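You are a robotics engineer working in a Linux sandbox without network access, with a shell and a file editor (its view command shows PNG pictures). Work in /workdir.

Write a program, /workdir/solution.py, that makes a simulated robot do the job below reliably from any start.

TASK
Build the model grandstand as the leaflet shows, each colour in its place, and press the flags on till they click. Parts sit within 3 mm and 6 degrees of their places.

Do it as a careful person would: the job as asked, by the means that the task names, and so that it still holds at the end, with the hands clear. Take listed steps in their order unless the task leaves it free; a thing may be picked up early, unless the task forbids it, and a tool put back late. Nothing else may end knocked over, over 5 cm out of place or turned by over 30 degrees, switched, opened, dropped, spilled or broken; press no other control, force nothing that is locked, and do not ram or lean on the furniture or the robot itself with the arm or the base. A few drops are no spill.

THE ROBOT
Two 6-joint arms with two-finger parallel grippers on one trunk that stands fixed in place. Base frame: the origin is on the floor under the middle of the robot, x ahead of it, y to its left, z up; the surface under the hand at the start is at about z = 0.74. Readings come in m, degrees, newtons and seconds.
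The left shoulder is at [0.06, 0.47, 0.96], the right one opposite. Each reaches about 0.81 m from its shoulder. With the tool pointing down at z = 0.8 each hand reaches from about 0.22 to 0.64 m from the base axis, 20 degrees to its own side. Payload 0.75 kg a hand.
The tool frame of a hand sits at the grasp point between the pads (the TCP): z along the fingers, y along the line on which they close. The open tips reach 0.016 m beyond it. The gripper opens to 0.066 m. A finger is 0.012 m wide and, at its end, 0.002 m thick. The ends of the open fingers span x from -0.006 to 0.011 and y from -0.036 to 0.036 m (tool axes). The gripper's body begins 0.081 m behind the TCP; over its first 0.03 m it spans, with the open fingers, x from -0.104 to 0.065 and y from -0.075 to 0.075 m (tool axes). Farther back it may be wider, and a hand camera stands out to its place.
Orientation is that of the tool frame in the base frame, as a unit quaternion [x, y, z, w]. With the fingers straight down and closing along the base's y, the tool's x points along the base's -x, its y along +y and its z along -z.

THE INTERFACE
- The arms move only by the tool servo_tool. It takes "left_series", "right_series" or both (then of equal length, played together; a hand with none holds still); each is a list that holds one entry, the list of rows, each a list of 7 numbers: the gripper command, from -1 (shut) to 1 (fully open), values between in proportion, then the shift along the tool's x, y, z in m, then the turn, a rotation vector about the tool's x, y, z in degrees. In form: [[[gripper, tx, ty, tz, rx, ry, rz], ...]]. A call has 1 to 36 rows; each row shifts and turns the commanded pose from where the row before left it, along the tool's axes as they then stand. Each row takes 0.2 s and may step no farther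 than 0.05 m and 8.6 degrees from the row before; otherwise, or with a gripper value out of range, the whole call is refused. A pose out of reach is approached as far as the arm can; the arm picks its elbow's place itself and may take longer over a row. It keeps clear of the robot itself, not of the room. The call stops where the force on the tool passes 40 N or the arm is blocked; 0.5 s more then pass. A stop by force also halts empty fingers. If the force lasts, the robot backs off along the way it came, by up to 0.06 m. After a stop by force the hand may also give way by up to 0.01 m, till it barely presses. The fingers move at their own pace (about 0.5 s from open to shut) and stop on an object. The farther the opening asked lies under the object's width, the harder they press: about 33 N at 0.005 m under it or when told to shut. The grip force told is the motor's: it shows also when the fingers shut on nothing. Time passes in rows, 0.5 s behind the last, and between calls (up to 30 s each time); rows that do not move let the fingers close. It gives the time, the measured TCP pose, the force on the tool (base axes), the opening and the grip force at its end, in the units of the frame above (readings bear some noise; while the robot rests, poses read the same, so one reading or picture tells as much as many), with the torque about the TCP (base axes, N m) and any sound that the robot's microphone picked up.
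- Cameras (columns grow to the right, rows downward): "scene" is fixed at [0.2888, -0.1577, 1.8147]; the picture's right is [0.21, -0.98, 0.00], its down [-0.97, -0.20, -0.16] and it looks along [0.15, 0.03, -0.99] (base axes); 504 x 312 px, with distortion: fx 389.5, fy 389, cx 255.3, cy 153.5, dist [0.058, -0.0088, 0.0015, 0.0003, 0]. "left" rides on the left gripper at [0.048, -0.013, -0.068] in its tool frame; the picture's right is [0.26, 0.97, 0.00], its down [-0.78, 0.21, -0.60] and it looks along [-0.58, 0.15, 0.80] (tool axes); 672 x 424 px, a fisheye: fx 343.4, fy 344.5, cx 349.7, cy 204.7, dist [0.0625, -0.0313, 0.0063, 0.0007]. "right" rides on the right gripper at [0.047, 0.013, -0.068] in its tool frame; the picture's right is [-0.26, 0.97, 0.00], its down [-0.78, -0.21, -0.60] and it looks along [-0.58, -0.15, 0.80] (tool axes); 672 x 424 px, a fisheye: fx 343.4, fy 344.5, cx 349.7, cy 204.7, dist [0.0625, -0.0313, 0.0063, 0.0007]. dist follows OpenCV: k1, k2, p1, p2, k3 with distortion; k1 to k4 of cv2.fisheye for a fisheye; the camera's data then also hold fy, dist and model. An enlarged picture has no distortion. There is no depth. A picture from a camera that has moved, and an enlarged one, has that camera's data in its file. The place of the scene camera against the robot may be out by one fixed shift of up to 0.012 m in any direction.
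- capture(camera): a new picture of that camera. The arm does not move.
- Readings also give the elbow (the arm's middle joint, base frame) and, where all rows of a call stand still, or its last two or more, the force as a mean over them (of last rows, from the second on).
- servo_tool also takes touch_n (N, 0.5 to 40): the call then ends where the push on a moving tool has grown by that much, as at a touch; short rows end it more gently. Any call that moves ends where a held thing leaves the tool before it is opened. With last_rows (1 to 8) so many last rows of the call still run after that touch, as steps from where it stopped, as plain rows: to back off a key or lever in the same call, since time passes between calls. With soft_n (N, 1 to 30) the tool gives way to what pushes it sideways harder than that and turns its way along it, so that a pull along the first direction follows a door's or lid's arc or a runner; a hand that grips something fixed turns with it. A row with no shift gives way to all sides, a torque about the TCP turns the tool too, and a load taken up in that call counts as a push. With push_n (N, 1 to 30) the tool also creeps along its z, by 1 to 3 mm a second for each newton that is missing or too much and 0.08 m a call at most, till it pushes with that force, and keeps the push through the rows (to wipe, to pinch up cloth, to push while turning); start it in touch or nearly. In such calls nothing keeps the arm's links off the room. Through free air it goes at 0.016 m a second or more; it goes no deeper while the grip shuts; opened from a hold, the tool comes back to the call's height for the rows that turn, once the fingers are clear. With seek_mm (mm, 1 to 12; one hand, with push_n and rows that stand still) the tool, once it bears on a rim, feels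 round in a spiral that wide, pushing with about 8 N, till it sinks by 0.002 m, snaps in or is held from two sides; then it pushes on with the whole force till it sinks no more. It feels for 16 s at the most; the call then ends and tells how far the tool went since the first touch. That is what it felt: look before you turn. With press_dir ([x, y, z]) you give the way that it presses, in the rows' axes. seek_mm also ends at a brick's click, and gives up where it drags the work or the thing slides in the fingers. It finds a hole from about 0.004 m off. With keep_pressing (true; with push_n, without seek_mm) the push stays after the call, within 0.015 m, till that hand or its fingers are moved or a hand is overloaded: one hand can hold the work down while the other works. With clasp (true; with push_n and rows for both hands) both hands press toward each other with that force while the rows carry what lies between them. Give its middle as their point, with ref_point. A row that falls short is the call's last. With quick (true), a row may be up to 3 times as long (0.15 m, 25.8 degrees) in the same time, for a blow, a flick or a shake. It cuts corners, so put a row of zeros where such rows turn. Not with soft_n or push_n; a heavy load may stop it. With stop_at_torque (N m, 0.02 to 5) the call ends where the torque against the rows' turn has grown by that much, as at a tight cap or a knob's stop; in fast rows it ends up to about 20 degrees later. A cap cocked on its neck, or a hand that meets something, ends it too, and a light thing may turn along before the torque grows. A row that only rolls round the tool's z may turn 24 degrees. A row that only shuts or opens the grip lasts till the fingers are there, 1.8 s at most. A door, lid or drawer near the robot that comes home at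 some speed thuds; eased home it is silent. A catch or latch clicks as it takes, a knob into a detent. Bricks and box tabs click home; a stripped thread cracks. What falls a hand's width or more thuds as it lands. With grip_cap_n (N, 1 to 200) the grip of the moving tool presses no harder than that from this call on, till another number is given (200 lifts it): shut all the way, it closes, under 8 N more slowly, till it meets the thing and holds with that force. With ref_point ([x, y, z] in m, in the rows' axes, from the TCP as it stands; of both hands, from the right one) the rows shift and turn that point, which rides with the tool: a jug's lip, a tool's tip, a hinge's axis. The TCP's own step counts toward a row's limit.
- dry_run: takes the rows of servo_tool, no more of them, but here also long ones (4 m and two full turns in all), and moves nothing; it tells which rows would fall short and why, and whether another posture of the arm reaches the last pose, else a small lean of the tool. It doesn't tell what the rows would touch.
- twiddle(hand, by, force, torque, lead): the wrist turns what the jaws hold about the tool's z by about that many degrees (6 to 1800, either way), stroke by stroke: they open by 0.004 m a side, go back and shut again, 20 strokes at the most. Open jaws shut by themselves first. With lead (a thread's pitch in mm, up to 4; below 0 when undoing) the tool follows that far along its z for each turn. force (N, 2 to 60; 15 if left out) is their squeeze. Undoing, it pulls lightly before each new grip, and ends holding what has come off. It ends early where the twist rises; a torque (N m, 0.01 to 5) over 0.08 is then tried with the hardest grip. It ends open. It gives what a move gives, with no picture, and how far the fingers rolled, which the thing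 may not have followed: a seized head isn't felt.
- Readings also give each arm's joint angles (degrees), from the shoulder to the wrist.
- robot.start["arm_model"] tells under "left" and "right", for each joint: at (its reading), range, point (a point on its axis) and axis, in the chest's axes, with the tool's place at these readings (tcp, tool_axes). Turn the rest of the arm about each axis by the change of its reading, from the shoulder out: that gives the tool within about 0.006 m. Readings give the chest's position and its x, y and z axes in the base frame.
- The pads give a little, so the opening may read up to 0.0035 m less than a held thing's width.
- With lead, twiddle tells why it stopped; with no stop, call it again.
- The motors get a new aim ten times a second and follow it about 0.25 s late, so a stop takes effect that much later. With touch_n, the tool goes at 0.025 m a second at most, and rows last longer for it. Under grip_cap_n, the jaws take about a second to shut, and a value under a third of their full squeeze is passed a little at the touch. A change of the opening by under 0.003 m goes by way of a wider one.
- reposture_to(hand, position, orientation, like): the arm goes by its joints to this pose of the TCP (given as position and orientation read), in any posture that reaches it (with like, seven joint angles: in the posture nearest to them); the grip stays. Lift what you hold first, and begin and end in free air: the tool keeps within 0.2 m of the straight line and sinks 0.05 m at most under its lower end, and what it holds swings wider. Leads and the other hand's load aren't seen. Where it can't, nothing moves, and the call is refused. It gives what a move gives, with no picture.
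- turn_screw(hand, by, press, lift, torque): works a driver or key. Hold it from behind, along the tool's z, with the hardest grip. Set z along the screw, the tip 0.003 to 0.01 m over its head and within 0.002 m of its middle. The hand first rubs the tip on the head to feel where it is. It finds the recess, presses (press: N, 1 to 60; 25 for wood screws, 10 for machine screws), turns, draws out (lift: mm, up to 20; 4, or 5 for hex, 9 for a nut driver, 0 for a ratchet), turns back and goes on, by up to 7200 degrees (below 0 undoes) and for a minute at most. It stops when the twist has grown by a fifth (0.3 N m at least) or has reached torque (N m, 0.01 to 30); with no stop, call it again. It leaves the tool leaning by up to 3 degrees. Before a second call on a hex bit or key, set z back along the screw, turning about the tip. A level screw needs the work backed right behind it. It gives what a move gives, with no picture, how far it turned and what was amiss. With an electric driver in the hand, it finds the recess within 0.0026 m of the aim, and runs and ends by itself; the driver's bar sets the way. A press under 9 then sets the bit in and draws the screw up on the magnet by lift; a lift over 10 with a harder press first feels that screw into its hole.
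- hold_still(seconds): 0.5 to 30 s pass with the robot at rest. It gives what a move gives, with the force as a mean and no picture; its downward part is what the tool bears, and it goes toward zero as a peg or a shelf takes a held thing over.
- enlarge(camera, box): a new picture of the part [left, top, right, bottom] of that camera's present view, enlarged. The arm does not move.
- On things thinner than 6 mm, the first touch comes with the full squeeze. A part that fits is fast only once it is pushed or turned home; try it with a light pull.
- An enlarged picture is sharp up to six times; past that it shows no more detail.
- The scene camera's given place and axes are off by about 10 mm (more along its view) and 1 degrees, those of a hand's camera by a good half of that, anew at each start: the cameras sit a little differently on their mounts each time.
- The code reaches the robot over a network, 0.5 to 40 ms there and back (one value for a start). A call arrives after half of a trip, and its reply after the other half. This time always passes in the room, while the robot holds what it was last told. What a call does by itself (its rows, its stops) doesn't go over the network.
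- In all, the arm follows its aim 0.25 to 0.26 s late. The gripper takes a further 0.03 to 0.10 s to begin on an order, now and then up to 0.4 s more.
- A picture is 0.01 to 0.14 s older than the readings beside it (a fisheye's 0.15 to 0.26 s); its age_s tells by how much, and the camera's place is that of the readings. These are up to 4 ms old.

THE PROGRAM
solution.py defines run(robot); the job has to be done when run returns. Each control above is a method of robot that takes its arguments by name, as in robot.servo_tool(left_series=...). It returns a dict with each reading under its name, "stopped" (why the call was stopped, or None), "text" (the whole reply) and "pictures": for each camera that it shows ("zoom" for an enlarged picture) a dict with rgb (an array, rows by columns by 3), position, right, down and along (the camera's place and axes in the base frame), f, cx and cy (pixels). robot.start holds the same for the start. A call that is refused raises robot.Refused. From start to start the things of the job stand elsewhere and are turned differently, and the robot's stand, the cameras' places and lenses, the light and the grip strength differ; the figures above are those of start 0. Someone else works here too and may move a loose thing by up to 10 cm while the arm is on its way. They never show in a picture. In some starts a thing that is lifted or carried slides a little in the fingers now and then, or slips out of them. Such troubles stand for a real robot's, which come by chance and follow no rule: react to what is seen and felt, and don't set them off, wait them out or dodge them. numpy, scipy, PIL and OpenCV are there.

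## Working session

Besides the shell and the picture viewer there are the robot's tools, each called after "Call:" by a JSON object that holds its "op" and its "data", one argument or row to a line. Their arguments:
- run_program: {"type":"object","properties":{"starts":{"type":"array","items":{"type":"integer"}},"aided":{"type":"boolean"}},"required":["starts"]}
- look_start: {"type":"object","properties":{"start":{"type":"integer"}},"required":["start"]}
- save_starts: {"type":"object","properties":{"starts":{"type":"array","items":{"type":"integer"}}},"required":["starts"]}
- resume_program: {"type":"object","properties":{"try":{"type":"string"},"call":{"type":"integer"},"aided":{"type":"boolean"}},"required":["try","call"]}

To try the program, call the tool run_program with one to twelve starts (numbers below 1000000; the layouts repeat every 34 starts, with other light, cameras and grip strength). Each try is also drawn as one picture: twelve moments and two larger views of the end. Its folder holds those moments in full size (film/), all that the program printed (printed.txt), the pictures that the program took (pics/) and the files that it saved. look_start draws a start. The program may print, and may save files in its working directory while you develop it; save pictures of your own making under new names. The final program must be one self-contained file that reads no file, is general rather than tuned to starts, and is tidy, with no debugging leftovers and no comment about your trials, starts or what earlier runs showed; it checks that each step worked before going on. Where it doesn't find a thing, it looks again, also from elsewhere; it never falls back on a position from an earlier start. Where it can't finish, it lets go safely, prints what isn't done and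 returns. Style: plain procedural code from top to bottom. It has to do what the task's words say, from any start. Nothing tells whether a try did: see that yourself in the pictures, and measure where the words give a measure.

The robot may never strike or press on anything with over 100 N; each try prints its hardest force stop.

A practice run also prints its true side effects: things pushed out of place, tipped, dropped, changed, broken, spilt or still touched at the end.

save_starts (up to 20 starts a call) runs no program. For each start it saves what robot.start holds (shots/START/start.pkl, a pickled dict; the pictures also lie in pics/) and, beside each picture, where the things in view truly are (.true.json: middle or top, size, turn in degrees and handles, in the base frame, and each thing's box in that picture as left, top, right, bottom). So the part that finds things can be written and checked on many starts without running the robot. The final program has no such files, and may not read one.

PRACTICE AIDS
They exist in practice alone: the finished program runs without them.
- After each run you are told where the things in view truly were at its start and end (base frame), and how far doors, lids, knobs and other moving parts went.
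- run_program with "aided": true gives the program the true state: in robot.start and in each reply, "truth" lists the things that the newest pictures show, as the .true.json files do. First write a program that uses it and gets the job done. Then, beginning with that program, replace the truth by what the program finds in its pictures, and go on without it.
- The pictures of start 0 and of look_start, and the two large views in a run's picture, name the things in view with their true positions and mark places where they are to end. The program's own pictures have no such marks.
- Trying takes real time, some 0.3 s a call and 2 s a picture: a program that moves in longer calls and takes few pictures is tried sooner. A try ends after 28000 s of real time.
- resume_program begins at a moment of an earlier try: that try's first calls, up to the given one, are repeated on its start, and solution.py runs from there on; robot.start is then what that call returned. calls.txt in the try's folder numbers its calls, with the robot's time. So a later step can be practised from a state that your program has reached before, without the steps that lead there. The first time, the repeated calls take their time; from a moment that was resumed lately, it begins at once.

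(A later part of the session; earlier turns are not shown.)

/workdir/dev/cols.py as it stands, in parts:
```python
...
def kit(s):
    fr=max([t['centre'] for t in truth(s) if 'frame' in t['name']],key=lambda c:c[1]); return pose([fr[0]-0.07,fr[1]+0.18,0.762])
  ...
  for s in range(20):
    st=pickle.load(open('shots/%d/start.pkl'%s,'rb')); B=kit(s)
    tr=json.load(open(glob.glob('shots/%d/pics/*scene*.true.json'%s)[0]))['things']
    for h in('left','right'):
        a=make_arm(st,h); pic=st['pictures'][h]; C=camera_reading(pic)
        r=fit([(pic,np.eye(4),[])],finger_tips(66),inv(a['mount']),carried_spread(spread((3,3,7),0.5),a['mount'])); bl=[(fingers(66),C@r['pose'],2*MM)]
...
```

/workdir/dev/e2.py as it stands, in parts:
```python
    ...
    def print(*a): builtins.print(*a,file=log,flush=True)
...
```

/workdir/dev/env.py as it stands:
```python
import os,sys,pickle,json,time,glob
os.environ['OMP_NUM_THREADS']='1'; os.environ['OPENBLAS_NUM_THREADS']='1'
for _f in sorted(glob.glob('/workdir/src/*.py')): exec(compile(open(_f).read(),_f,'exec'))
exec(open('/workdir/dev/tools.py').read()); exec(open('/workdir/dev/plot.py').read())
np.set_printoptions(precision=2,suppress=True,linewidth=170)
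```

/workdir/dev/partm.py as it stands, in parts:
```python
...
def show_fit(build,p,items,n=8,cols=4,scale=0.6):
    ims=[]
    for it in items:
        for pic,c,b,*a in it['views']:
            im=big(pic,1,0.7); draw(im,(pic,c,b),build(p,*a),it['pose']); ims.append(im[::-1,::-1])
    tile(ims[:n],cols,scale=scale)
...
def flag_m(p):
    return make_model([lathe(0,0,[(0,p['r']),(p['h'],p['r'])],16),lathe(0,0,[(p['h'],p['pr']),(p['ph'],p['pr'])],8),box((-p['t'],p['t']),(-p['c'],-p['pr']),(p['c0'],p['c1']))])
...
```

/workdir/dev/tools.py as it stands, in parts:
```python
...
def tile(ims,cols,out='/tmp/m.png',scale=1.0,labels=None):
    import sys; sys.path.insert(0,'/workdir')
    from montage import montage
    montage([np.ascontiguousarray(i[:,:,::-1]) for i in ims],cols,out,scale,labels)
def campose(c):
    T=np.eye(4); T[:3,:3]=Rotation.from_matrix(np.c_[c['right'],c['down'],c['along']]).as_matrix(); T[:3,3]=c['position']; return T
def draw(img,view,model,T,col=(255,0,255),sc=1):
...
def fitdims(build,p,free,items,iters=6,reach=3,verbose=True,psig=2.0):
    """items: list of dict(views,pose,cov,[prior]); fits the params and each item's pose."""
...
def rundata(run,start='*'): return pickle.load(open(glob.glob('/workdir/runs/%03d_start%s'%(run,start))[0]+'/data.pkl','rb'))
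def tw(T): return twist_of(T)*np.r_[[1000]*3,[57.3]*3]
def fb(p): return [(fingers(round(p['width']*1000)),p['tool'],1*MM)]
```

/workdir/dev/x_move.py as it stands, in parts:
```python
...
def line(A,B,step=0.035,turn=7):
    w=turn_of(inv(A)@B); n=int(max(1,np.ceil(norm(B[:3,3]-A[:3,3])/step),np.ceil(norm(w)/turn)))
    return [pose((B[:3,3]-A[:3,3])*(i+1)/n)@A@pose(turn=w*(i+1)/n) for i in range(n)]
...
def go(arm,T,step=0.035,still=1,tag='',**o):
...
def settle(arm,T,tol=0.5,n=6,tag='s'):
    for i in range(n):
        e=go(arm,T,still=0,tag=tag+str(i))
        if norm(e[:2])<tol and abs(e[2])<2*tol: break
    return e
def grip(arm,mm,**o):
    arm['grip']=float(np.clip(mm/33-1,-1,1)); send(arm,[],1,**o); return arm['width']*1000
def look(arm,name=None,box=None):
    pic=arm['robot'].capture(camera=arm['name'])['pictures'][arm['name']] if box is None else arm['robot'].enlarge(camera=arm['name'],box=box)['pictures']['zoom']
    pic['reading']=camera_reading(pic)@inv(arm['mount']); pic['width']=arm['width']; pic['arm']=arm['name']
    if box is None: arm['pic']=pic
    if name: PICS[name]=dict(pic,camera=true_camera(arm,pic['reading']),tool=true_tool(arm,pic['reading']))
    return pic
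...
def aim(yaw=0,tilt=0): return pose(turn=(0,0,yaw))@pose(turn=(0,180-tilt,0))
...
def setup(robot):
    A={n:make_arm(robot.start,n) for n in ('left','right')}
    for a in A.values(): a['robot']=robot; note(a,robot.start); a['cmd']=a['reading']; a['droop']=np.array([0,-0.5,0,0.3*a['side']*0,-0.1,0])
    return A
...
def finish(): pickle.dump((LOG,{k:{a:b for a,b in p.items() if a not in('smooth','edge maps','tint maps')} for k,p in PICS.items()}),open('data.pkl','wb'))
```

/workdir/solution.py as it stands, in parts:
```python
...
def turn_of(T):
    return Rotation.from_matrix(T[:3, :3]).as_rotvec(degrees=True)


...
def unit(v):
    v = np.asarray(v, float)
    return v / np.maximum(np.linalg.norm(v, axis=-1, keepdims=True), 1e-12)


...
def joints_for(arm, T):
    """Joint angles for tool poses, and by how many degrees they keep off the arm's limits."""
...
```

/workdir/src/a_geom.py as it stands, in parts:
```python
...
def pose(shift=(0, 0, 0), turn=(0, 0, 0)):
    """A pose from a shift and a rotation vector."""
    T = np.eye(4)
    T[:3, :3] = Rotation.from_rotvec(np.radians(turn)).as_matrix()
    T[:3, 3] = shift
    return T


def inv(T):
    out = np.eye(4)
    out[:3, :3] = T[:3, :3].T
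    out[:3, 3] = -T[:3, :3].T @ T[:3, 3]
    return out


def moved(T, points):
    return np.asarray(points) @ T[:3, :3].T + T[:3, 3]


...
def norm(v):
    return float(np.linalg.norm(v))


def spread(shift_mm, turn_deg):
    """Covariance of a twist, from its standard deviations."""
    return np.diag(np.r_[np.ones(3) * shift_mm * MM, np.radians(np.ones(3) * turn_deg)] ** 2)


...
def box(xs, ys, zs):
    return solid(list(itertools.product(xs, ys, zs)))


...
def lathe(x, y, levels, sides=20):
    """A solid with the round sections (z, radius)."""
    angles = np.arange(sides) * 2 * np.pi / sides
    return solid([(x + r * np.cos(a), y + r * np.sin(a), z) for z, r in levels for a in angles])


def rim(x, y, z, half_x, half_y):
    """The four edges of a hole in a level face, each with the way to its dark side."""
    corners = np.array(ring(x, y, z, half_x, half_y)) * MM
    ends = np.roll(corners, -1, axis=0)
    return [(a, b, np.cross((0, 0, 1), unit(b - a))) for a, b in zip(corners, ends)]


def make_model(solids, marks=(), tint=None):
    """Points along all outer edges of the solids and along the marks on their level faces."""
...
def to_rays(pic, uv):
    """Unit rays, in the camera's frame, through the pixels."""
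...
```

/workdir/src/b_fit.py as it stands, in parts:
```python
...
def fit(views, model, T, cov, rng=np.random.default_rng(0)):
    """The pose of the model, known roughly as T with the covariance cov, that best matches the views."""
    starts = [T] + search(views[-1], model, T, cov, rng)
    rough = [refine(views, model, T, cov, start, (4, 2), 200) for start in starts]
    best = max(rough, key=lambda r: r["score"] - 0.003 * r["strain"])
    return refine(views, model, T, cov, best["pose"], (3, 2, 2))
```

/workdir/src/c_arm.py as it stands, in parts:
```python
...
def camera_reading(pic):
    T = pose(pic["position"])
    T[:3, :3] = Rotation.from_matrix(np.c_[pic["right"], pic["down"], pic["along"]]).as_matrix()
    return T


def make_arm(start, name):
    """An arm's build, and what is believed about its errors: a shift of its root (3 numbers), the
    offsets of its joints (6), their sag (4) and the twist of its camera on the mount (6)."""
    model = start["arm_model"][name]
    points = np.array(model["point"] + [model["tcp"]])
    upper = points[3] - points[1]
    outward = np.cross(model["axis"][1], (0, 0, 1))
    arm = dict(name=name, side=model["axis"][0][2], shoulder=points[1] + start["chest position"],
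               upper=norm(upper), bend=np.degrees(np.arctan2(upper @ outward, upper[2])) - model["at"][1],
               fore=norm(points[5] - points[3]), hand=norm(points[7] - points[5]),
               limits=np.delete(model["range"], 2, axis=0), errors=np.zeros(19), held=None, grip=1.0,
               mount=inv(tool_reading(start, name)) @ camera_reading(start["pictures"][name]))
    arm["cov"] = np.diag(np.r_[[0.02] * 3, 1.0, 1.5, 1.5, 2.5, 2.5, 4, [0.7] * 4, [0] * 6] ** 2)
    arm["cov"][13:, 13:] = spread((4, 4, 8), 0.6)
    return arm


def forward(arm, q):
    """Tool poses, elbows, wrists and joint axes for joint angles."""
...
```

View /tmp/m.png

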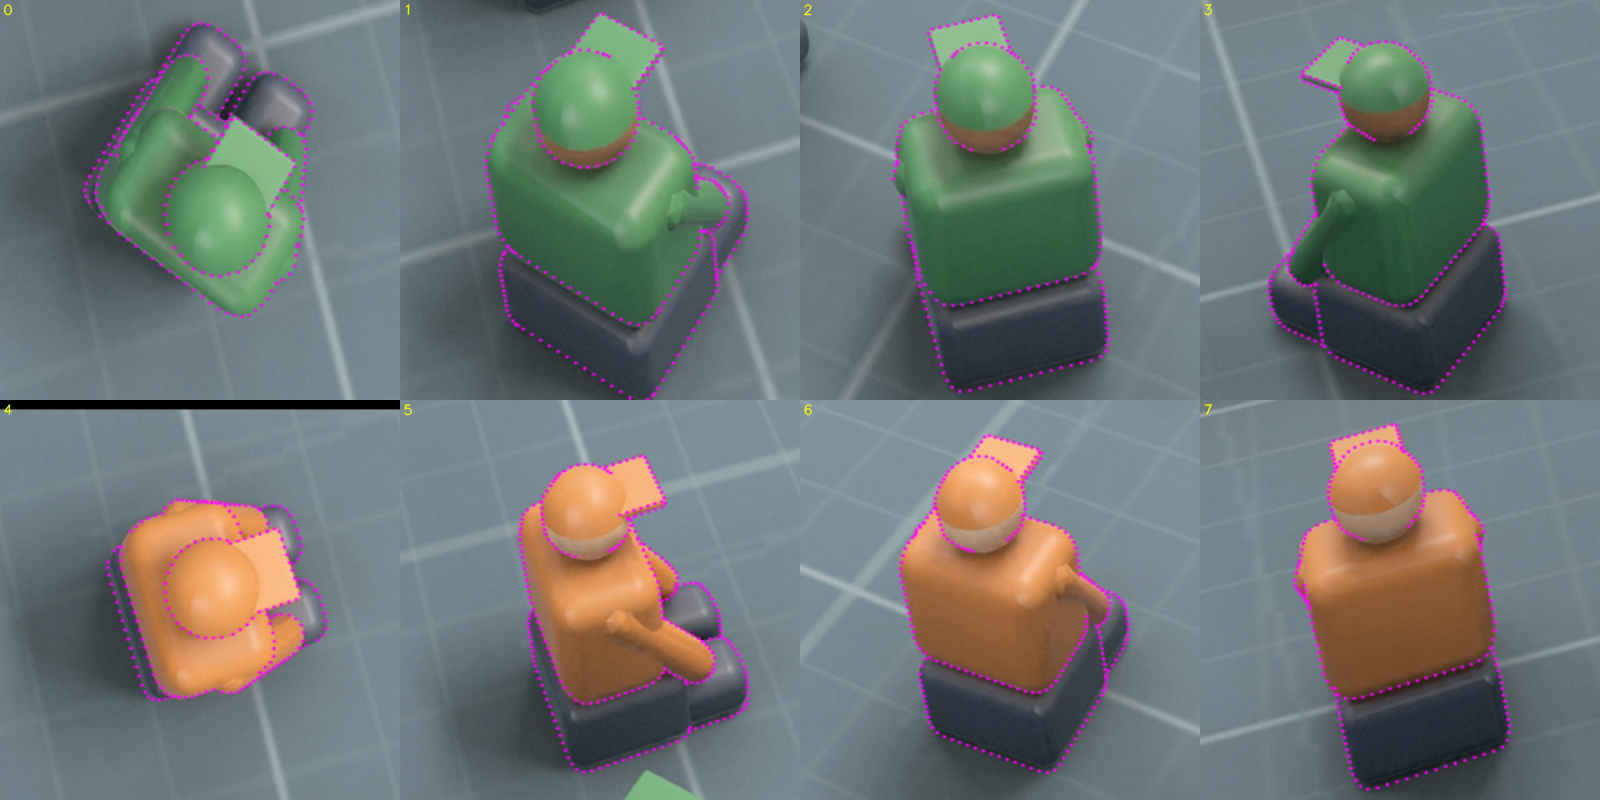

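```bash
cd /workdir; cat > /tmp/a.py <<'E'
exec(open('/workdir/dev/env.py').read()); exec(open('/workdir/dev/partm.py').read())
LOG,P=rundata(13)
# triangulate pole top and cloth corner from the montage (rotated 180, scale .6)
def ray(n,x,y):
    p=P[n]; uv=np.array([671-x/0.6,671-y/0.6]); return p['camera'][:3,3],p['camera'][:3,:3]@to_rays(p,uv)
def tri(rs):
    A=sum(np.eye(3)-np.outer(d,d) for o,d in rs); b=sum((np.eye(3)-np.outer(d,d))@o for o,d in rs); return np.linalg.solve(A,b)
top=tri([ray('flag0_z0',1009-806,195),ray('flag1_z0',1388-1209,118),ray('flag2_z0',202,503-403),ray('flag3_z0',567-403,514-403)])
cor=tri([ray('flag0_z0',885-806,186),ray('flag1_z0',1278-1209,145),ray('flag2_z0',118,571-403),ray('flag3_z0',471-403,504-403)])
print(top.round(4),cor.round(4),norm(top-cor))
d=cor-top; yaw=np.degrees(np.arctan2(d[1],d[0]))+90
p=dict(p_flag,ph=(top[2]-0.74)*1000); p['c1']=p['ph']-1; p['c0']=p['ph']-17; M=flag_m(p)
T=pose((top[0],top[1],0.74),(0,0,yaw)); items=[]
for k in range(4):
    n='flag%d_z0'%k; vs=[(P[n],P[n]['camera'],[])]
    r=max((fit(vs,M,T,spread(2,1)) for _ in range(3)),key=lambda r:r['score']); print(tw(inv(T)@r['pose']),r['score'])
    items.append(dict(views=vs,pose=r['pose'],prior=T,cov=spread(2,0.5)))
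p=fitdims(flag_m,p,list(p),items,psig=3,iters=10,reach=4)
show_fit(flag_m,p,items); print({k:round(float(v),1) for k,v in p.items()})
for it in items: print(tw(inv(T)@it['pose']))
E
python /tmp/a.py
```

```text
[ 0.27 -0.56  0.79] [ 0.3  -0.57  0.79] 0.025647947960581282
[-0.07 -0.17  1.71 -0.37 -0.13  0.21] 0.5977260357822386
[-0.71  0.01 -1.97  0.05 -1.07 -0.12] 0.49672061421613556
[ 3.27 -2.19  1.5  -1.05 -1.26  1.57] 0.4944352869023912
[ 2.53  1.34  1.68  0.9  -1.   -1.57] 0.5289986192297265
r=6.49(0.03) h=12.78(0.08) pr=1.65(0.01) ph=53.74(0.26) t=0.57(0.01) c=25.54(0.11) c0=36.74(0.19) c1=52.73(0.26) | med resid 0.23 px
{'r': 6.5, 'h': 12.8, 'pr': 1.6, 'ph': 53.7, 't': 0.6, 'c': 25.5, 'c0': 36.7, 'c1': 52.7}
[-0.45  0.4  -0.34  0.17  0.23  0.21]
[ 0.97  0.16 -0.91  0.21  0.27 -0.08]
[ 1.57 -0.81 -0.58  0.26  0.32  0.04]
[ 0.78  0.31 -0.44  0.11  0.33 -0.08]
```

View /tmp/m.png

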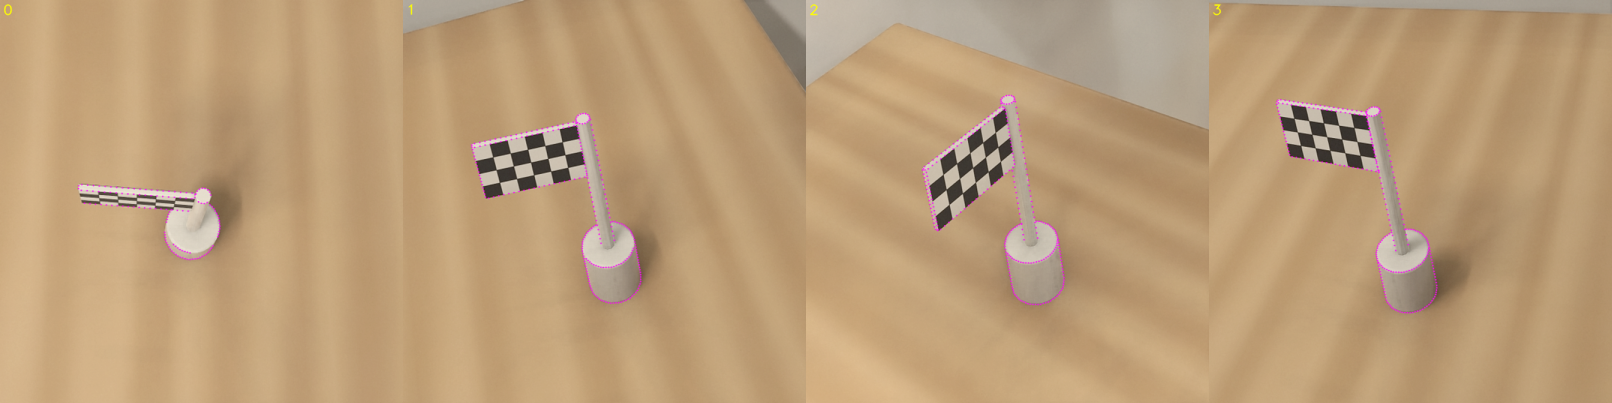

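```bash
cd /workdir; cat > /tmp/a.py <<'E'
exec(open('/workdir/dev/env.py').read()); exec(open('/workdir/dev/partm.py').read())
LOG,P=rundata(13)
def roof_m(p):
    s=[box((-63,63),(-124,124),(0,p['h'])),box((-p['s'],p['s']),(-p['sl'],p['sl']),(p['h'],26))]
    for y in(-1,1): s.append(lathe(p['px'],y*p['py'],[(p['h'],p['pr']),(p['p1'],p['pr']),(p['p2'],p['pt'])],12))
    return make_model(s,[e for x in(-53,53) for y in(-113,113) for e in rim(x,y,p['h'],p['hw'],p['hw'])])
p=dict(h=5,s=8,sl=48,px=0,py=80,pr=2.5,p1=12,p2=13.5,pt=1.3,hw=3.4); M=roof_m(p)
items=[]
for k in range(3):
    vs=[(P[n],P[n]['camera'],fb(P[n])) for n in ('roof%d'%k,'roof%d_z0'%k,'roof%d_z1'%k)]
    T=pose((0.478,0.205,0.746))
    r=fit(vs[:1],M,T,spread(4,0.7)); r=fit(vs,M,r['pose'],spread(1,0.3)); print(tw(inv(T)@r['pose']),r['score'])
    items.append(dict(views=vs,pose=r['pose'],cov=spread(3,1)))
p=fitdims(roof_m,p,list(p),items,iters=8)
show_fit(roof_m,p,items,9,3,0.7)
E
python /tmp/a.py
```

```text
[ 3.37  0.83 -5.48  0.06  0.37  0.19] 0.6706854656577935
[ 0.96 -0.03 -6.37  0.16  0.67  0.01] 0.6628316324471092
[ 2.97 -0.46 -5.14 -0.06 -0.2  -0.03] 0.7073137485403617
h=4.05(0.05) s=7.97(0.01) sl=47.91(0.02) px=0.04(0.02) py=81.08(0.03) pr=2.54(0.01) p1=11.41(0.07) p2=13.17(0.05) pt=1.32(0.03) hw=3.53(0.02) | med resid 0.25 px
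```

View /tmp/m.png

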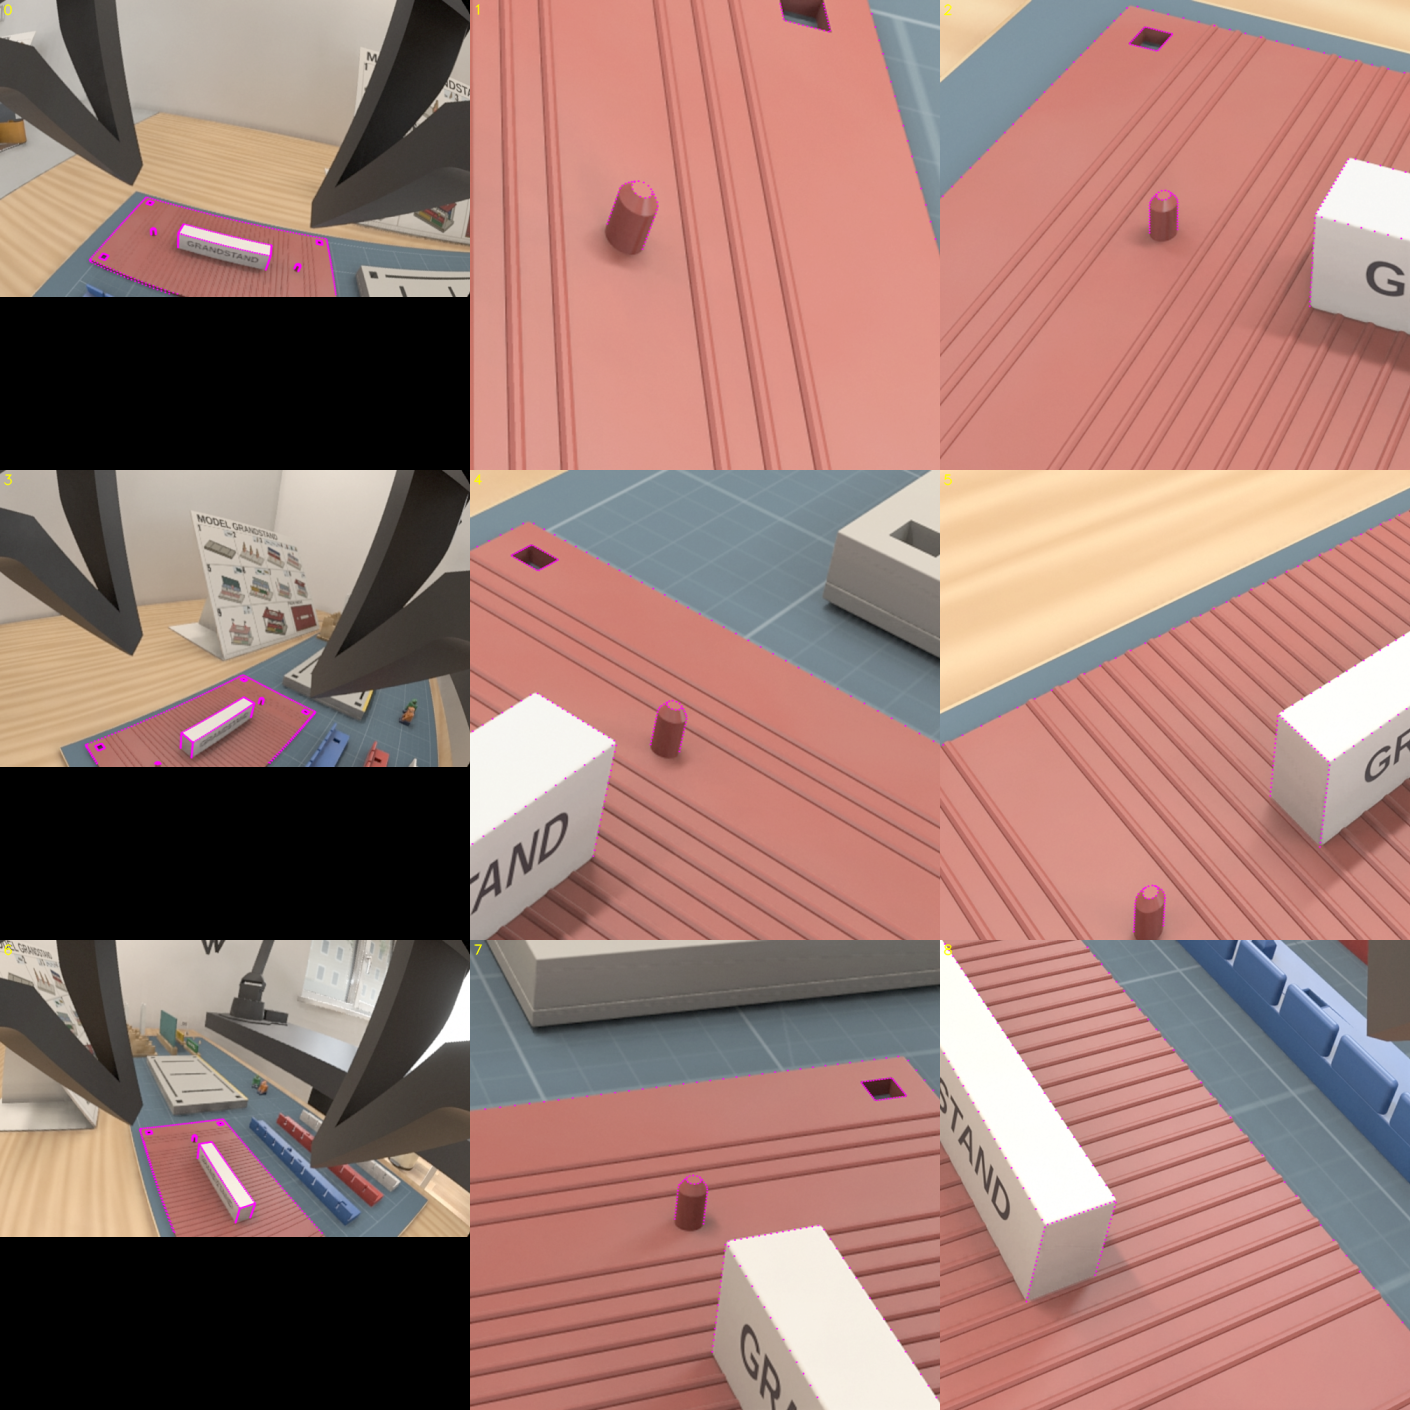

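```bash
cd /workdir; cat dev/cols.py | head -20; cat > /tmp/a.py <<'E'
exec(open('/workdir/dev/env.py').read())
src=open('dev/cols.py').read(); exec(src[:src.index('\n',src.index('def kit'))+400].rsplit('\n',1)[0]) if 0 else None
def truth(s): return json.load(open(glob.glob('/workdir/shots/%d/pics/*scene*.true.json'%s)[0]))
ims=[]
for s in range(20):
    st=pickle.load(open('shots/%d/start.pkl'%s,'rb')); p=st['pictures']['scene']
    print(s,np.round(p['position'],2),np.round(p['along'],2),round(p['f']),p['rgb'].shape,np.round(st['left_position'],2),np.round(st['right_position'],2),st['chest position'])
print({k:(v if k!='rgb' else 0) for k,v in p.items()})
E
python /tmp/a.py
```

```text
exec(open('/workdir/dev/env.py').read())
def truth(s):
    out={}
    for f in glob.glob('/workdir/shots/%d/pics/*.true.json'%s):
        for t in json.load(open(f))['things']: out[(t['name'],tuple(t['centre']))]=t
    return list(out.values())
def kit(s):
    fr=max([t['centre'] for t in truth(s) if 'frame' in t['name']],key=lambda c:c[1]); return pose([fr[0]-0.07,fr[1]+0.18,0.762])
if __name__=='__main__':
  M=plate_model(); R=[]
  for s in range(20):
    st=pickle.load(open('shots/%d/start.pkl'%s,'rb')); B=kit(s)
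    tr=json.load(open(glob.glob('shots/%d/pics/*scene*.true.json'%s)[0]))['things']
    for h in('left','right'):
        a=make_arm(st,h); pic=st['pictures'][h]; C=camera_reading(pic)
        r=fit([(pic,np.eye(4),[])],finger_tips(66),inv(a['mount']),carried_spread(spread((3,3,7),0.5),a['mount'])); bl=[(fingers(66),C@r['pose'],2*MM)]
        r=fit([(pic,C,bl)],M,B,spread((14,14,8),(2,2,3.5)))
        if r['score']<0.55 or r['count']<100: print('nofit',s,h,round(r['score'],2),r['count']); continue
        X=B@inv(r['pose']); C2=X@C
        def col(P):
0 [ 0.29 -0.16  1.81] [ 0.15  0.03 -0.99] 390 (312, 504, 3) [0.35 0.05 0.96] [ 0.38 -0.28  1.08] [-0.0, 0.0, 0.96]
1 [0.06 0.01 1.8 ] [ 0.28 -0.18 -0.94] 326 (312, 504, 3) [0.35 0.03 0.96] [ 0.31 -0.39  1.04] [0.0002, 0.0001, 0.9603]
2 [0.14 0.14 1.74] [ 0.29 -0.24 -0.93] 332 (312, 504, 3) [0.35 0.05 0.98] [ 0.34 -0.25  1.06] [-0.0001, -0.0, 0.96]
3 [ 0.18 -0.4   1.81] [ 0.2   0.15 -0.97] 317 (312, 504, 3) [ 0.28 -0.05  0.96] [ 0.28 -0.35  1.03] [-0.0, 0.0, 0.96]
4 [0.19 0.05 1.84] [ 0.21 -0.2  -0.96] 322 (312, 504, 3) [ 0.35 -0.01  0.96] [ 0.3  -0.37  1.02] [0.0001, 0.0001, 0.9599]
5 [ 0.19 -0.    1.83] [ 0.21 -0.12 -0.97] 357 (312, 504, 3) [0.35 0.01 0.96] [ 0.41 -0.4   1.08] [0.0, 0.0001, 0.9602]
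6 [-0.04 -0.26  2.18] [ 0.32  0.06 -0.95] 418 (312, 504, 3) [0.35 0.04 0.96] [ 0.41 -0.37  1.02] [-0.0, -0.0, 0.9599]
7 [0.08 0.23 2.12] [ 0.2  -0.23 -0.95] 393 (312, 504, 3) [0.29 0.03 1.04] [ 0.38 -0.38  1.04] [-0.0, 0.0001, 0.9601]
8 [-0.08  0.08  2.15] [ 0.36 -0.13 -0.93] 418 (312, 504, 3) [ 0.28 -0.04  0.96] [ 0.36 -0.39  1.01] [0.0002, 0.0, 0.96]
9 [0.06 0.07 2.15] [ 0.26 -0.18 -0.95] 418 (312, 504, 3) [ 0.35 -0.    0.96] [ 0.28 -0.4   1.08] [0.0001, -0.0002, 0.9599]
10 [-0.08  0.15  2.14] [ 0.36 -0.15 -0.92] 418 (312, 504, 3) [0.29 0.   1.04] [ 0.37 -0.38  1.  ] [0.0002, -0.0001, 0.9602]
11 [0.21 0.11 1.84] [ 0.18 -0.21 -0.96] 296 (312, 504, 3) [0.35 0.03 0.96] [ 0.35 -0.36  1.07] [-0.0, -0.0002, 0.9601]
12 [ 0.19 -0.19  1.87] [ 0.14  0.02 -0.99] 374 (312, 504, 3) [ 0.29 -0.02  0.96] [ 0.3  -0.33  0.99] [-0.0, -0.0, 0.9601]
13 [0.03 0.01 1.77] [ 0.44 -0.13 -0.89] 414 (312, 504, 3) [ 0.29 -0.02  0.96] [ 0.34 -0.35  1.05] [-0.0, -0.0001, 0.9601]
14 [0.21 0.03 1.83] [ 0.27 -0.11 -0.96] 353 (312, 504, 3) [0.35 0.06 1.  ] [ 0.4  -0.3   1.05] [-0.0002, -0.0002, 0.96]
15 [-0.32  0.7   1.73] [ 0.54 -0.55 -0.64] 418 (312, 504, 3) [0.35 0.   0.99] [ 0.34 -0.39  1.07] [-0.0, -0.0, 0.9601]
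16 [0.05 0.77 1.17] [ 0.35 -0.85 -0.4 ] 355 (312, 504, 3) [0.35 0.   0.96] [ 0.36 -0.34  1.01] [-0.0, -0.0001, 0.96]
17 [-0.04  0.28  2.15] [ 0.3  -0.28 -0.91] 418 (312, 504, 3) [0.28 0.06 1.06] [ 0.35 -0.29  1.04] [0.0001, -0.0001, 0.96]
18 [-0.05 -0.41  2.13] [ 0.34  0.23 -0.91] 418 (312, 504, 3) [0.34 0.07 1.  ] [ 0.36 -0.22  1.03] [-0.0002, -0.0001, 0.9601]
19 [0.05 0.05 2.19] [ 0.25 -0.09 -0.96] 418 (312, 504, 3) [0.34 0.09 1.02] [ 0.39 -0.23  1.03] [0.0001, -0.0, 0.9601]
{'position': array([0.05, 0.05, 2.19]), 'right': array([-0.34, -0.94,  0.  ]), 'down': array([-0.91,  0.33, -0.27]), 'along': array([ 0.25, -0.09, -0.96]), 'f': 417.7, 'cx': 255.3, 'cy': 153.5, 'fy': 417.1, 'dist': array([ 0.06, -0.01,  0.  ,  0.  ,  0.  ]), 'model': 'radial', 'age_s': 0.113, 'rgb': 0}
```

```bash
cd /workdir; cat > /tmp/a.py <<'E'
__name__='x'; exec(open('/workdir/dev/cols.py').read())
ims=[]
for s in (0,1,4,6,7,13,14,18):
    st=pickle.load(open('shots/%d/start.pkl'%s,'rb')); p=st['pictures']['scene']; C=camera_reading(p); B=kit(s)
    xs=np.arange(0.5,-0.6,-0.0025); ys=np.arange(0.9,-0.9,-0.0025); X,Y=np.meshgrid(xs,ys,indexing='ij')
    W=np.stack([X,Y,X*0-0.022],-1)+B[:3,3]; Pc=moved(inv(C),W.reshape(-1,3))
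    K=np.array([[p['f'],0,p['cx']-.5],[0,p['fy'],p['cy']-.5],[0,0,1]])
    uv=cv2.projectPoints(Pc,np.zeros(3),np.zeros(3),K,np.array(p['dist']))[0].reshape(*X.shape,2).astype(np.float32)
    im=cv2.remap(p['rgb'],uv[...,0],uv[...,1],cv2.INTER_CUBIC)
    for v in (-0.6,-0.5,0.5): cv2.line(im,(int((0.9-v)/0.0025),0),(int((0.9-v)/0.0025),1000),(255,0,255),1)
    for v in (-0.2,0.2): cv2.line(im,(0,int((0.5-v)/0.0025)),(1000,int((0.5-v)/0.0025)),(255,0,255),1)
    cv2.putText(im,'%d %s'%(s,B[:2,3].round(3).tolist()),(30,30),0,0.7,(255,255,0),2); ims.append(im)
tile(ims,3,scale=0.8)
E
python /tmp/a.py
```

```text
(no output)
```

View /tmp/m.png

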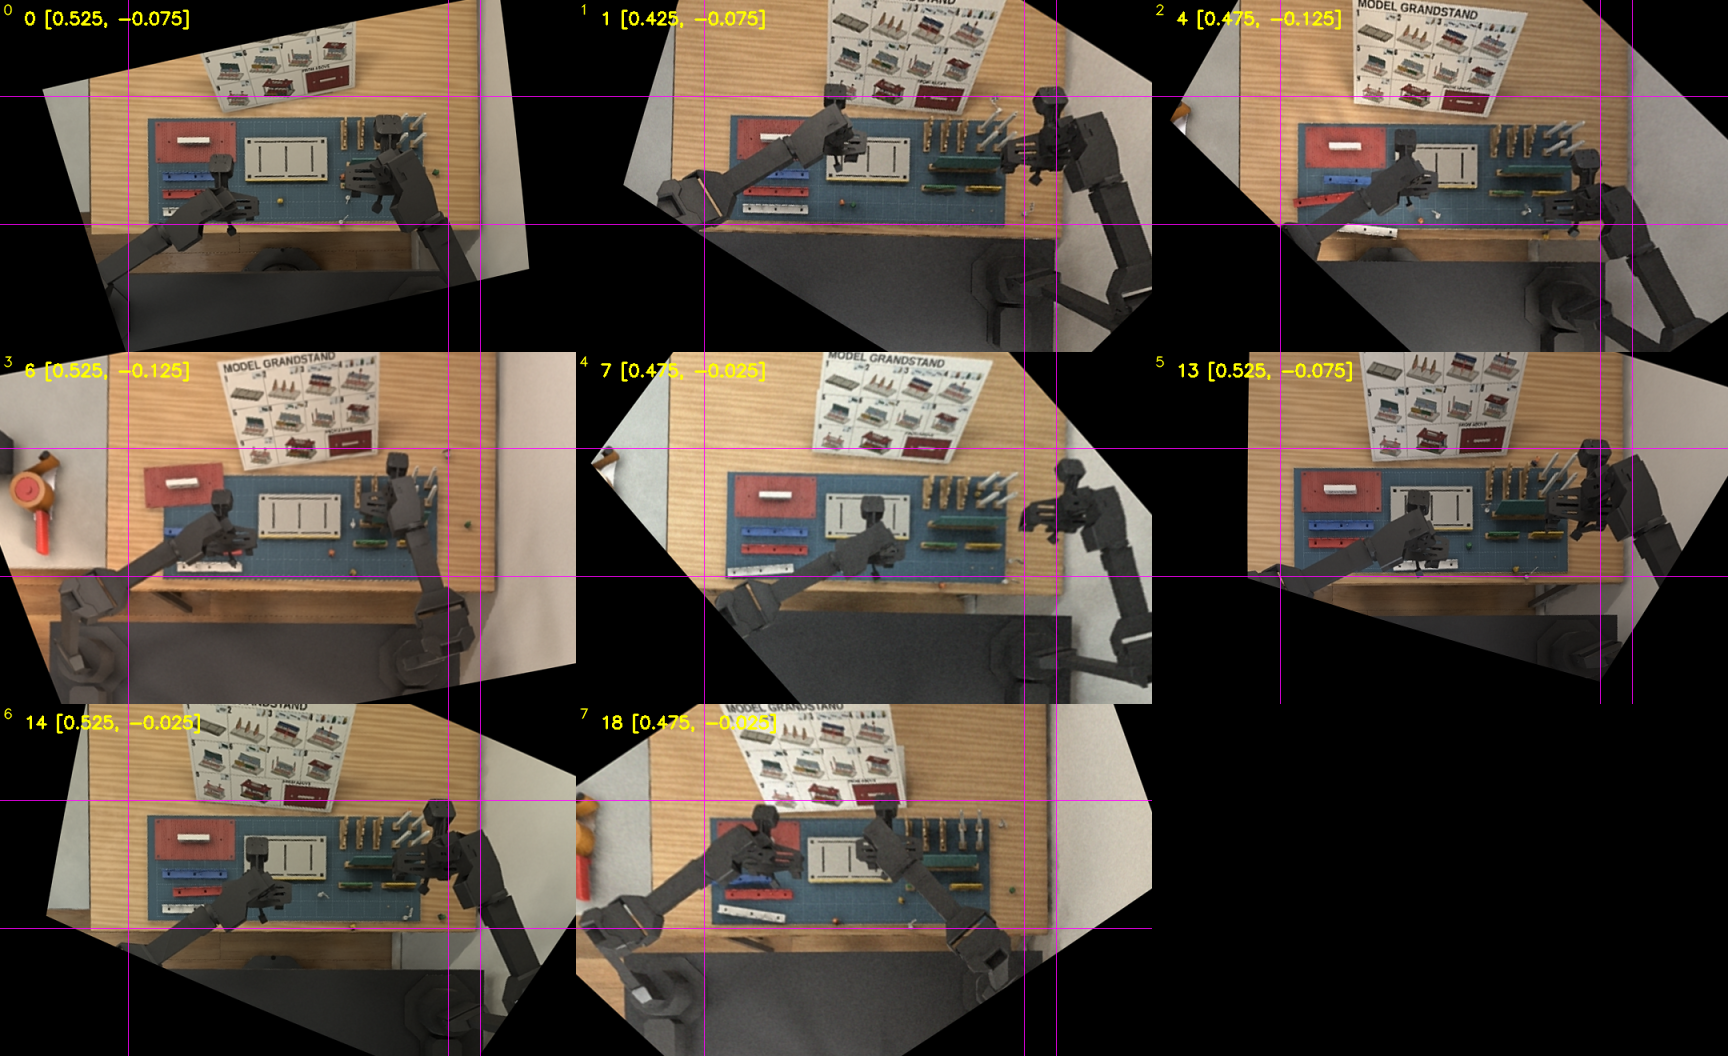

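```bash
cd /workdir; cat > dev/e8.py <<'E'
def run(robot):
    A=setup(robot); L,R=A['left'],A['right']; out=open('log.txt','w')
    def dry(arm,path,tag):
        rows=[];c=arm['cmd']
        for T in path:
            D=inv(c)@T; rows.append([float(arm['grip']),*map(float,D[:3,3]),*map(float,turn_of(D))]); c=T
        try: r=robot.dry_run(**{arm['name']+'_series':[rows]}); print(tag,r['text'],file=out)
        except robot.Refused as e: print(tag,'REFUSED',e,file=out)
    go(R,pose([0.35,-0.35,1.05])@aim()); go(L,pose([0.33,0.15,0.95])@aim())
    for yaw in (0,-90):
      for z in (0.70,0.76,0.82):
        dry(L,[pose([0.33,0.15,0.95])@aim(yaw),pose([0.33,0.15,z])@aim(yaw)]+[pose([x,0.15,z])@aim(yaw) for x in np.arange(0.30,0.13,-0.005)],'torso yaw %d z %.2f'%(yaw,z))
    def ap(d,c):
        z=unit(d); y=unit(c-z*(z@c)); T=np.eye(4); T[:3,:3]=np.c_[np.cross(y,z),y,z]; return T
    P=np.array([0.40,0,1.0])
    TR=pose(P)@ap([0,1,-1],np.array([-1.,0,0])); print('R',joints_for(R,TR),file=out)
    go(L,pose([0.33,0.25,1.0])@aim()); grip(R,12); grip(L,25); go(R,TR); settle(R,TR)
    for nm,d,c in (('90',[0,-1,-1],[1.,0,0]),('90x',[0,-1,-1],[0,1.,0]),('60',[0,-0.27,-1],[1.,0,0])):
        TL=pose(P)@ap(d,np.array(c)); print('L',joints_for(L,TL),file=out)
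        dry(L,[TL@pose((0,0,-s)) for s in np.arange(0.14,-0.03,-0.005)],'hands '+nm)
    TL=pose(P)@ap([0,-1,-1],np.array([1.,0,0]))
    for s in (0.12,0.08,0.05,0.035):
        e=go(L,TL@pose((0,0,-s)),still=2); print(s,e,L['reply']['text'][:300],file=out)
    look(L,'l'); look(R,'r'); finish()
E
cat src/*.py dev/x_move.py dev/e8.py > solution.py
```

```text
(no output)
```

Call:
{"op": "run_program", "data": {
  "starts": [0]
}}

```text
start 0: the program ran to its end; ended at 20 s after 25 calls; force stops 0; side effects: none; picture: runs/014_start0/film.png
truly, at the start (base frame, m): stepped frame middle [0.595, -0.255, 0.78], turned -90.0 degrees; stepped frame middle [0.595, -0.307, 0.78], turned -90.0 degrees; stepped frame middle [0.595, -0.359, 0.78], turned -90.0 degrees; seat row middle [0.416, 0.205, 0.755], turned -90.0 degrees; spectator figure middle [0.394, -0.055, 0.76], turned 94.0 degrees; seat row middle [0.362, 0.205, 0.755], turned -90.0 degrees; spectator figure middle [0.479, -0.543, 0.754], turned 61.0 degrees; seat row middle [0.47, 0.205, 0.755], turned -90.0 degrees; spectator figure middle [0.464, -0.247, 0.76], turned -173.0 degrees; wall panel middle [0.5, -0.365, 0.796], turned -90.0 degrees; advert board middle [0.438, -0.43, 0.762], turned -90.0 degrees; advert board middle [0.438, -0.295, 0.762], turned -90.0 degrees; roof post middle [0.565, -0.42, 0.806], turned -90.0 degrees; roof post middle [0.565, -0.472, 0.806], turned -90.0 degrees; roof post middle [0.62, -0.42, 0.806], turned -90.0 degrees; roof post middle [0.62, -0.472, 0.806], turned -90.0 degrees
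truly, at the end (base frame, m): stepped frame middle [0.595, -0.255, 0.78], turned -90.0 degrees; stepped frame middle [0.595, -0.307, 0.78], turned -90.0 degrees; stepped frame middle [0.595, -0.359, 0.78], turned -90.0 degrees; seat row middle [0.416, 0.205, 0.755], turned -90.0 degrees; spectator figure middle [0.394, -0.055, 0.76], turned 94.0 degrees; seat row middle [0.362, 0.205, 0.755], turned -90.0 degrees; spectator figure middle [0.479, -0.543, 0.754], turned 61.0 degrees; seat row middle [0.47, 0.205, 0.755], turned -90.0 degrees; spectator figure middle [0.464, -0.247, 0.76], turned -173.0 degrees; wall panel middle [0.5, -0.365, 0.796], turned -90.0 degrees; advert board middle [0.438, -0.43, 0.762], turned -90.0 degrees; advert board middle [0.438, -0.295, 0.762], turned -90.0 degrees; roof post middle [0.565, -0.42, 0.806], turned -90.0 degrees; roof post middle [0.565, -0.472, 0.806], turned -90.0 degrees; roof post middle [0.62, -0.42, 0.806], turned -90.0 degrees; roof post middle [0.62, -0.472, 0.806], turned -90.0 degrees
```

```bash
cd /workdir; cut -c1-700 runs/014_start0/log.txt
```

```text
torso yaw 0 z 0.70 left hand would fall short: row 16, 17, 18, 19, 20, 21, 22, 23, 24, 25, 26, 27, 28, 29, 30, 31, 32, 33, 34, 35, 36 (row 16: the arm would meet the robot's body; short by 0.005 m and 0.0 degrees; no clear posture reaches the last pose from here)
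torso yaw 0 z 0.76 left hand would fall short: row 20, 23, 24, 25, 26, 27, 28, 29, 30, 31, 32, 33, 34, 35, 36 (row 20: the arm would meet the robot's body; short by 0.005 m and 0.0 degrees; no clear posture reaches the last pose from here)
torso yaw 0 z 0.82 left hand would fall short: row 26, 27, 28, 29, 30, 31, 32, 33, 34, 35, 36 (row 26: the arm would meet the robot's body; short by 0.004 m and 0.0 degrees; no clear posture reaches the last pose from here)
torso yaw -90 z 0.70 left hand would fall short: row 14, 15, 16, 17, 18, 19, 20, 21, 22, 23, 24, 25, 26, 27, 28, 29, 30, 31, 32, 33, 34, 35, 36 (row 14: the arm would meet the robot's body; short by 0.006 m and 0.0 degrees; no clear posture reaches the last pose from here)
torso yaw -90 z 0.76 left hand would fall short: row 17, 18, 19, 20, 21, 22, 23, 24, 25, 26, 27, 28, 29, 30, 31, 32, 33, 34, 35, 36 (row 17: the arm would meet the robot's body; short by 0.006 m and 0.0 degrees; no clear posture reaches the last pose from here)
torso yaw -90 z 0.82 left hand would fall short: row 20, 21, 22, 23, 24, 25, 26, 27, 28, 29, 30, 31, 32, 33, 34, 35, 36 (row 20: the arm would meet the robot's body; short by 0.006 m and 0.0 degrees; no clear posture reaches the last pose from here)
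R (array([ 44.03203121,  24.87254545,  77.79479956,  41.13134628,
        50.61110929, -65.17703238]), np.float64(42.61110929254057))
L (array([ 44.0379177 ,  24.90576747,  77.77721898,  41.13753614,
        50.59555073, -65.18474995]), np.float64(42.59555072893091))
hands 90 every row is in reach
L (array([44.0379177 , 24.90576747, 77.77721898, 41.13753614, 50.59555073,
       24.81525005]), np.float64(42.59555072893091))
hands 90x every row is in reach
L (array([ 50.87097269,  41.20099424,  39.92403706,   9.4804525 ,
        87.08586314, -38.63234401]), np.float64(16.703630422446018))
hands 60 left hand would fall short: row 1, 2, 3, 4, 5, 6, 7, 8, 9, 10, 11, 12, 13, 27, 28, 29, 30, 31, 32, 33, 34 (row 1: the arm is stretched; short by 0.027 m and 9.0 degrees; no clear posture reaches the last pose from here; it does with the tool turned by [-11.0, -10.0, 3.0] degrees about the base axes)
0.12 [-1.1        -0.65281374 -6.95281374] t: 16.8
left_position: [0.3989, 0.0842, 1.0779]
left_orientation: [0.651, 0.657, -0.272, 0.266]
left_ft_force: [-9.0, 6.3, -3.7]
left_mean force: [-8.46, 5.45, -4.19]
left_ft_torque: [0.01, -0.23, 0.16]
left_width: 0.025
left_gripper_force: 0.0
left_joint angles: [35.8, 11.9, 0.0, 82.2, 40.0, 62.8, 
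0.08 [-2.3         0.13145751 -1.96854249] t: 18.1
left_position: [0.3977, 0.0567, 1.0546]
left_orientation: [0.657, 0.651, -0.271, 0.267]
left_ft_force: [-7.8, 5.2, -1.6]
left_mean force: [-8.05, 6.62, -2.48]
left_ft_torque: [0.22, 0.08, -0.24]
left_width: 0.025
left_gripper_force: 0.1
left_joint angles: [38.8, 15.5, 0.0, 81.5, 40.2, 58.8, 
0.05 [-1.3         0.04466094 -1.15533906] t: 19.2
left_position: [0.3987, 0.0354, 1.0342]
left_orientation: [0.656, 0.652, -0.271, 0.267]
left_ft_force: [-7.7, 8.3, -2.0]
left_mean force: [-8.43, 7.29, -2.13]
left_ft_torque: [0.17, 0.09, -0.21]
left_width: 0.025
left_gripper_force: 0.0
left_joint angles: [40.9, 18.9, 0.0, 80.4, 40.4, 55.6, 
0.035 [-0.4         0.55126266 -1.34873734] t: 20.3
left_position: [0.3996, 0.0253, 1.0234]
left_orientation: [0.655, 0.653, -0.27, 0.268]
left_ft_force: [-8.3, 7.5, -0.7]
left_mean force: [-7.9, 7.96, -1.7]
left_ft_torque: [0.21, 0.1, -0.23]
left_width: 0.025
left_gripper_force: 0.0
left_joint angles: [41.8, 20.6, 0.0, 79.9, 40.5, 54.0, -65.
```

```bash
cd /workdir; cat > /tmp/a.py <<'E'
exec(open('/workdir/dev/env.py').read())
st=pickle.load(open('shots/1/start.pkl','rb')); A={n:make_arm(st,n) for n in('left','right')}
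print({k:v for k,v in A['left'].items() if k in('shoulder','upper','bend','fore','hand','side')},A['right']['side'])
def loads(arm,q):
    T,elbow,wrist,(across,roll,pitch)=forward(arm,q); hand=T[:3,2]
    return np.array([np.cross(elbow-arm['shoulder'],across)[2]/0.3,np.cross(wrist-elbow,across)[2]/0.3,np.cross(hand,across)[2],np.cross(hand,roll)[2]*arm['side'],np.cross(hand,pitch)[2]])
for f in sorted(glob.glob('runs/*/data.pkl')):
    try: LOG,P=pickle.load(open(f,'rb'))
    except Exception as e: continue
    if not isinstance(LOG,list) or not LOG or not isinstance(LOG[0],dict) or 'c' not in LOG[0]: continue
    for n in A:
        L=[l for l in LOG if l['arm']==n and np.abs(l['q1']-l['q']).max()<4]
        if len(L)<12: continue
        print(f,n,len(L))
        D=np.array([l['c']-l['q1'] for l in L]); mv=np.array([l['q1']-l['q0'] for l in L]); ld=np.array([loads(A[n],l['q1']) for l in L])
        for j,cols in enumerate([[],[0,1,2],[1,2],[3],[4],[]]):
            ok=np.abs(mv[:,j])>0.3; w=np.sign(mv[ok,j]); X=np.c_[w,w*0+1,ld[ok][:,cols]]
            if j==1: X=np.c_[w,w*0+1,ld[ok][:,0]+0.7*ld[ok][:,1]+0.2*ld[ok][:,2]]; X=np.c_[X,X[:,2]*w]
            c=np.linalg.lstsq(X,D[ok,j],rcond=None)[0]; print('   j%d n=%d'%(j,ok.sum()),c,'res %.2f'%np.std(D[ok,j]-X@c))
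E
python /tmp/a.py
```

```text
{'side': -1.0, 'shoulder': array([0.06, 0.47, 0.96]), 'upper': 0.3058450261161688, 'bend': np.float64(11.220412563411081), 'fore': 0.30001658287501376, 'hand': 0.19973565029808776} 1.0
runs/012_start1/data.pkl left 65
   j0 n=27 [-0.06  0.26] res 0.22
   j1 n=43 [ 0.88  1.59 -1.45 -0.07] res 0.22
   j2 n=41 [ 0.26  1.37 -1.55 -1.14] res 0.36
   j3 n=31 [ 0.15 -0.39  0.25] res 0.36
   j4 n=47 [ 0.15 -0.15 -0.35] res 0.37
   j5 n=38 [0.21 0.42] res 0.40
runs/012_start1/data.pkl right 136
   j0 n=39 [ 0.07 -0.03] res 0.13
   j1 n=101 [ 0.41  1.08 -1.38  0.26] res 0.34
   j2 n=83 [ 0.37  0.04  0.09 -0.94] res 0.44
   j3 n=34 [ 0.03  0.15 -0.29] res 0.29
   j4 n=102 [ 0.18 -0.28 -1.38] res 0.34
   j5 n=68 [ 0.05 -0.12] res 0.25
runs/013_start1/data.pkl left 14
   j0 n=14 [0.1  0.11] res 0.15
   j1 n=14 [ 0.24  0.69 -0.53  0.22] res 0.47
   j2 n=14 [ 0.21 -1.29  0.95  0.7 ] res 0.42
   j3 n=13 [ 0.02 -0.33  1.05] res 0.40
   j4 n=13 [ 0.04  0.14 -0.14] res 0.31
   j5 n=14 [-0.02  0.25] res 0.43
runs/013_start1/data.pkl right 16
   j0 n=16 [0.1  0.03] res 0.15
   j1 n=16 [ 0.63  0.34 -0.5  -0.23] res 0.35
   j2 n=16 [ 0.23 -0.22  0.03  0.42] res 0.34
   j3 n=16 [0.15 0.27 0.57] res 0.29
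   j4 n=16 [ 0.21 -0.15 -0.09] res 0.20
   j5 n=16 [0.08 0.06] res 0.40
```

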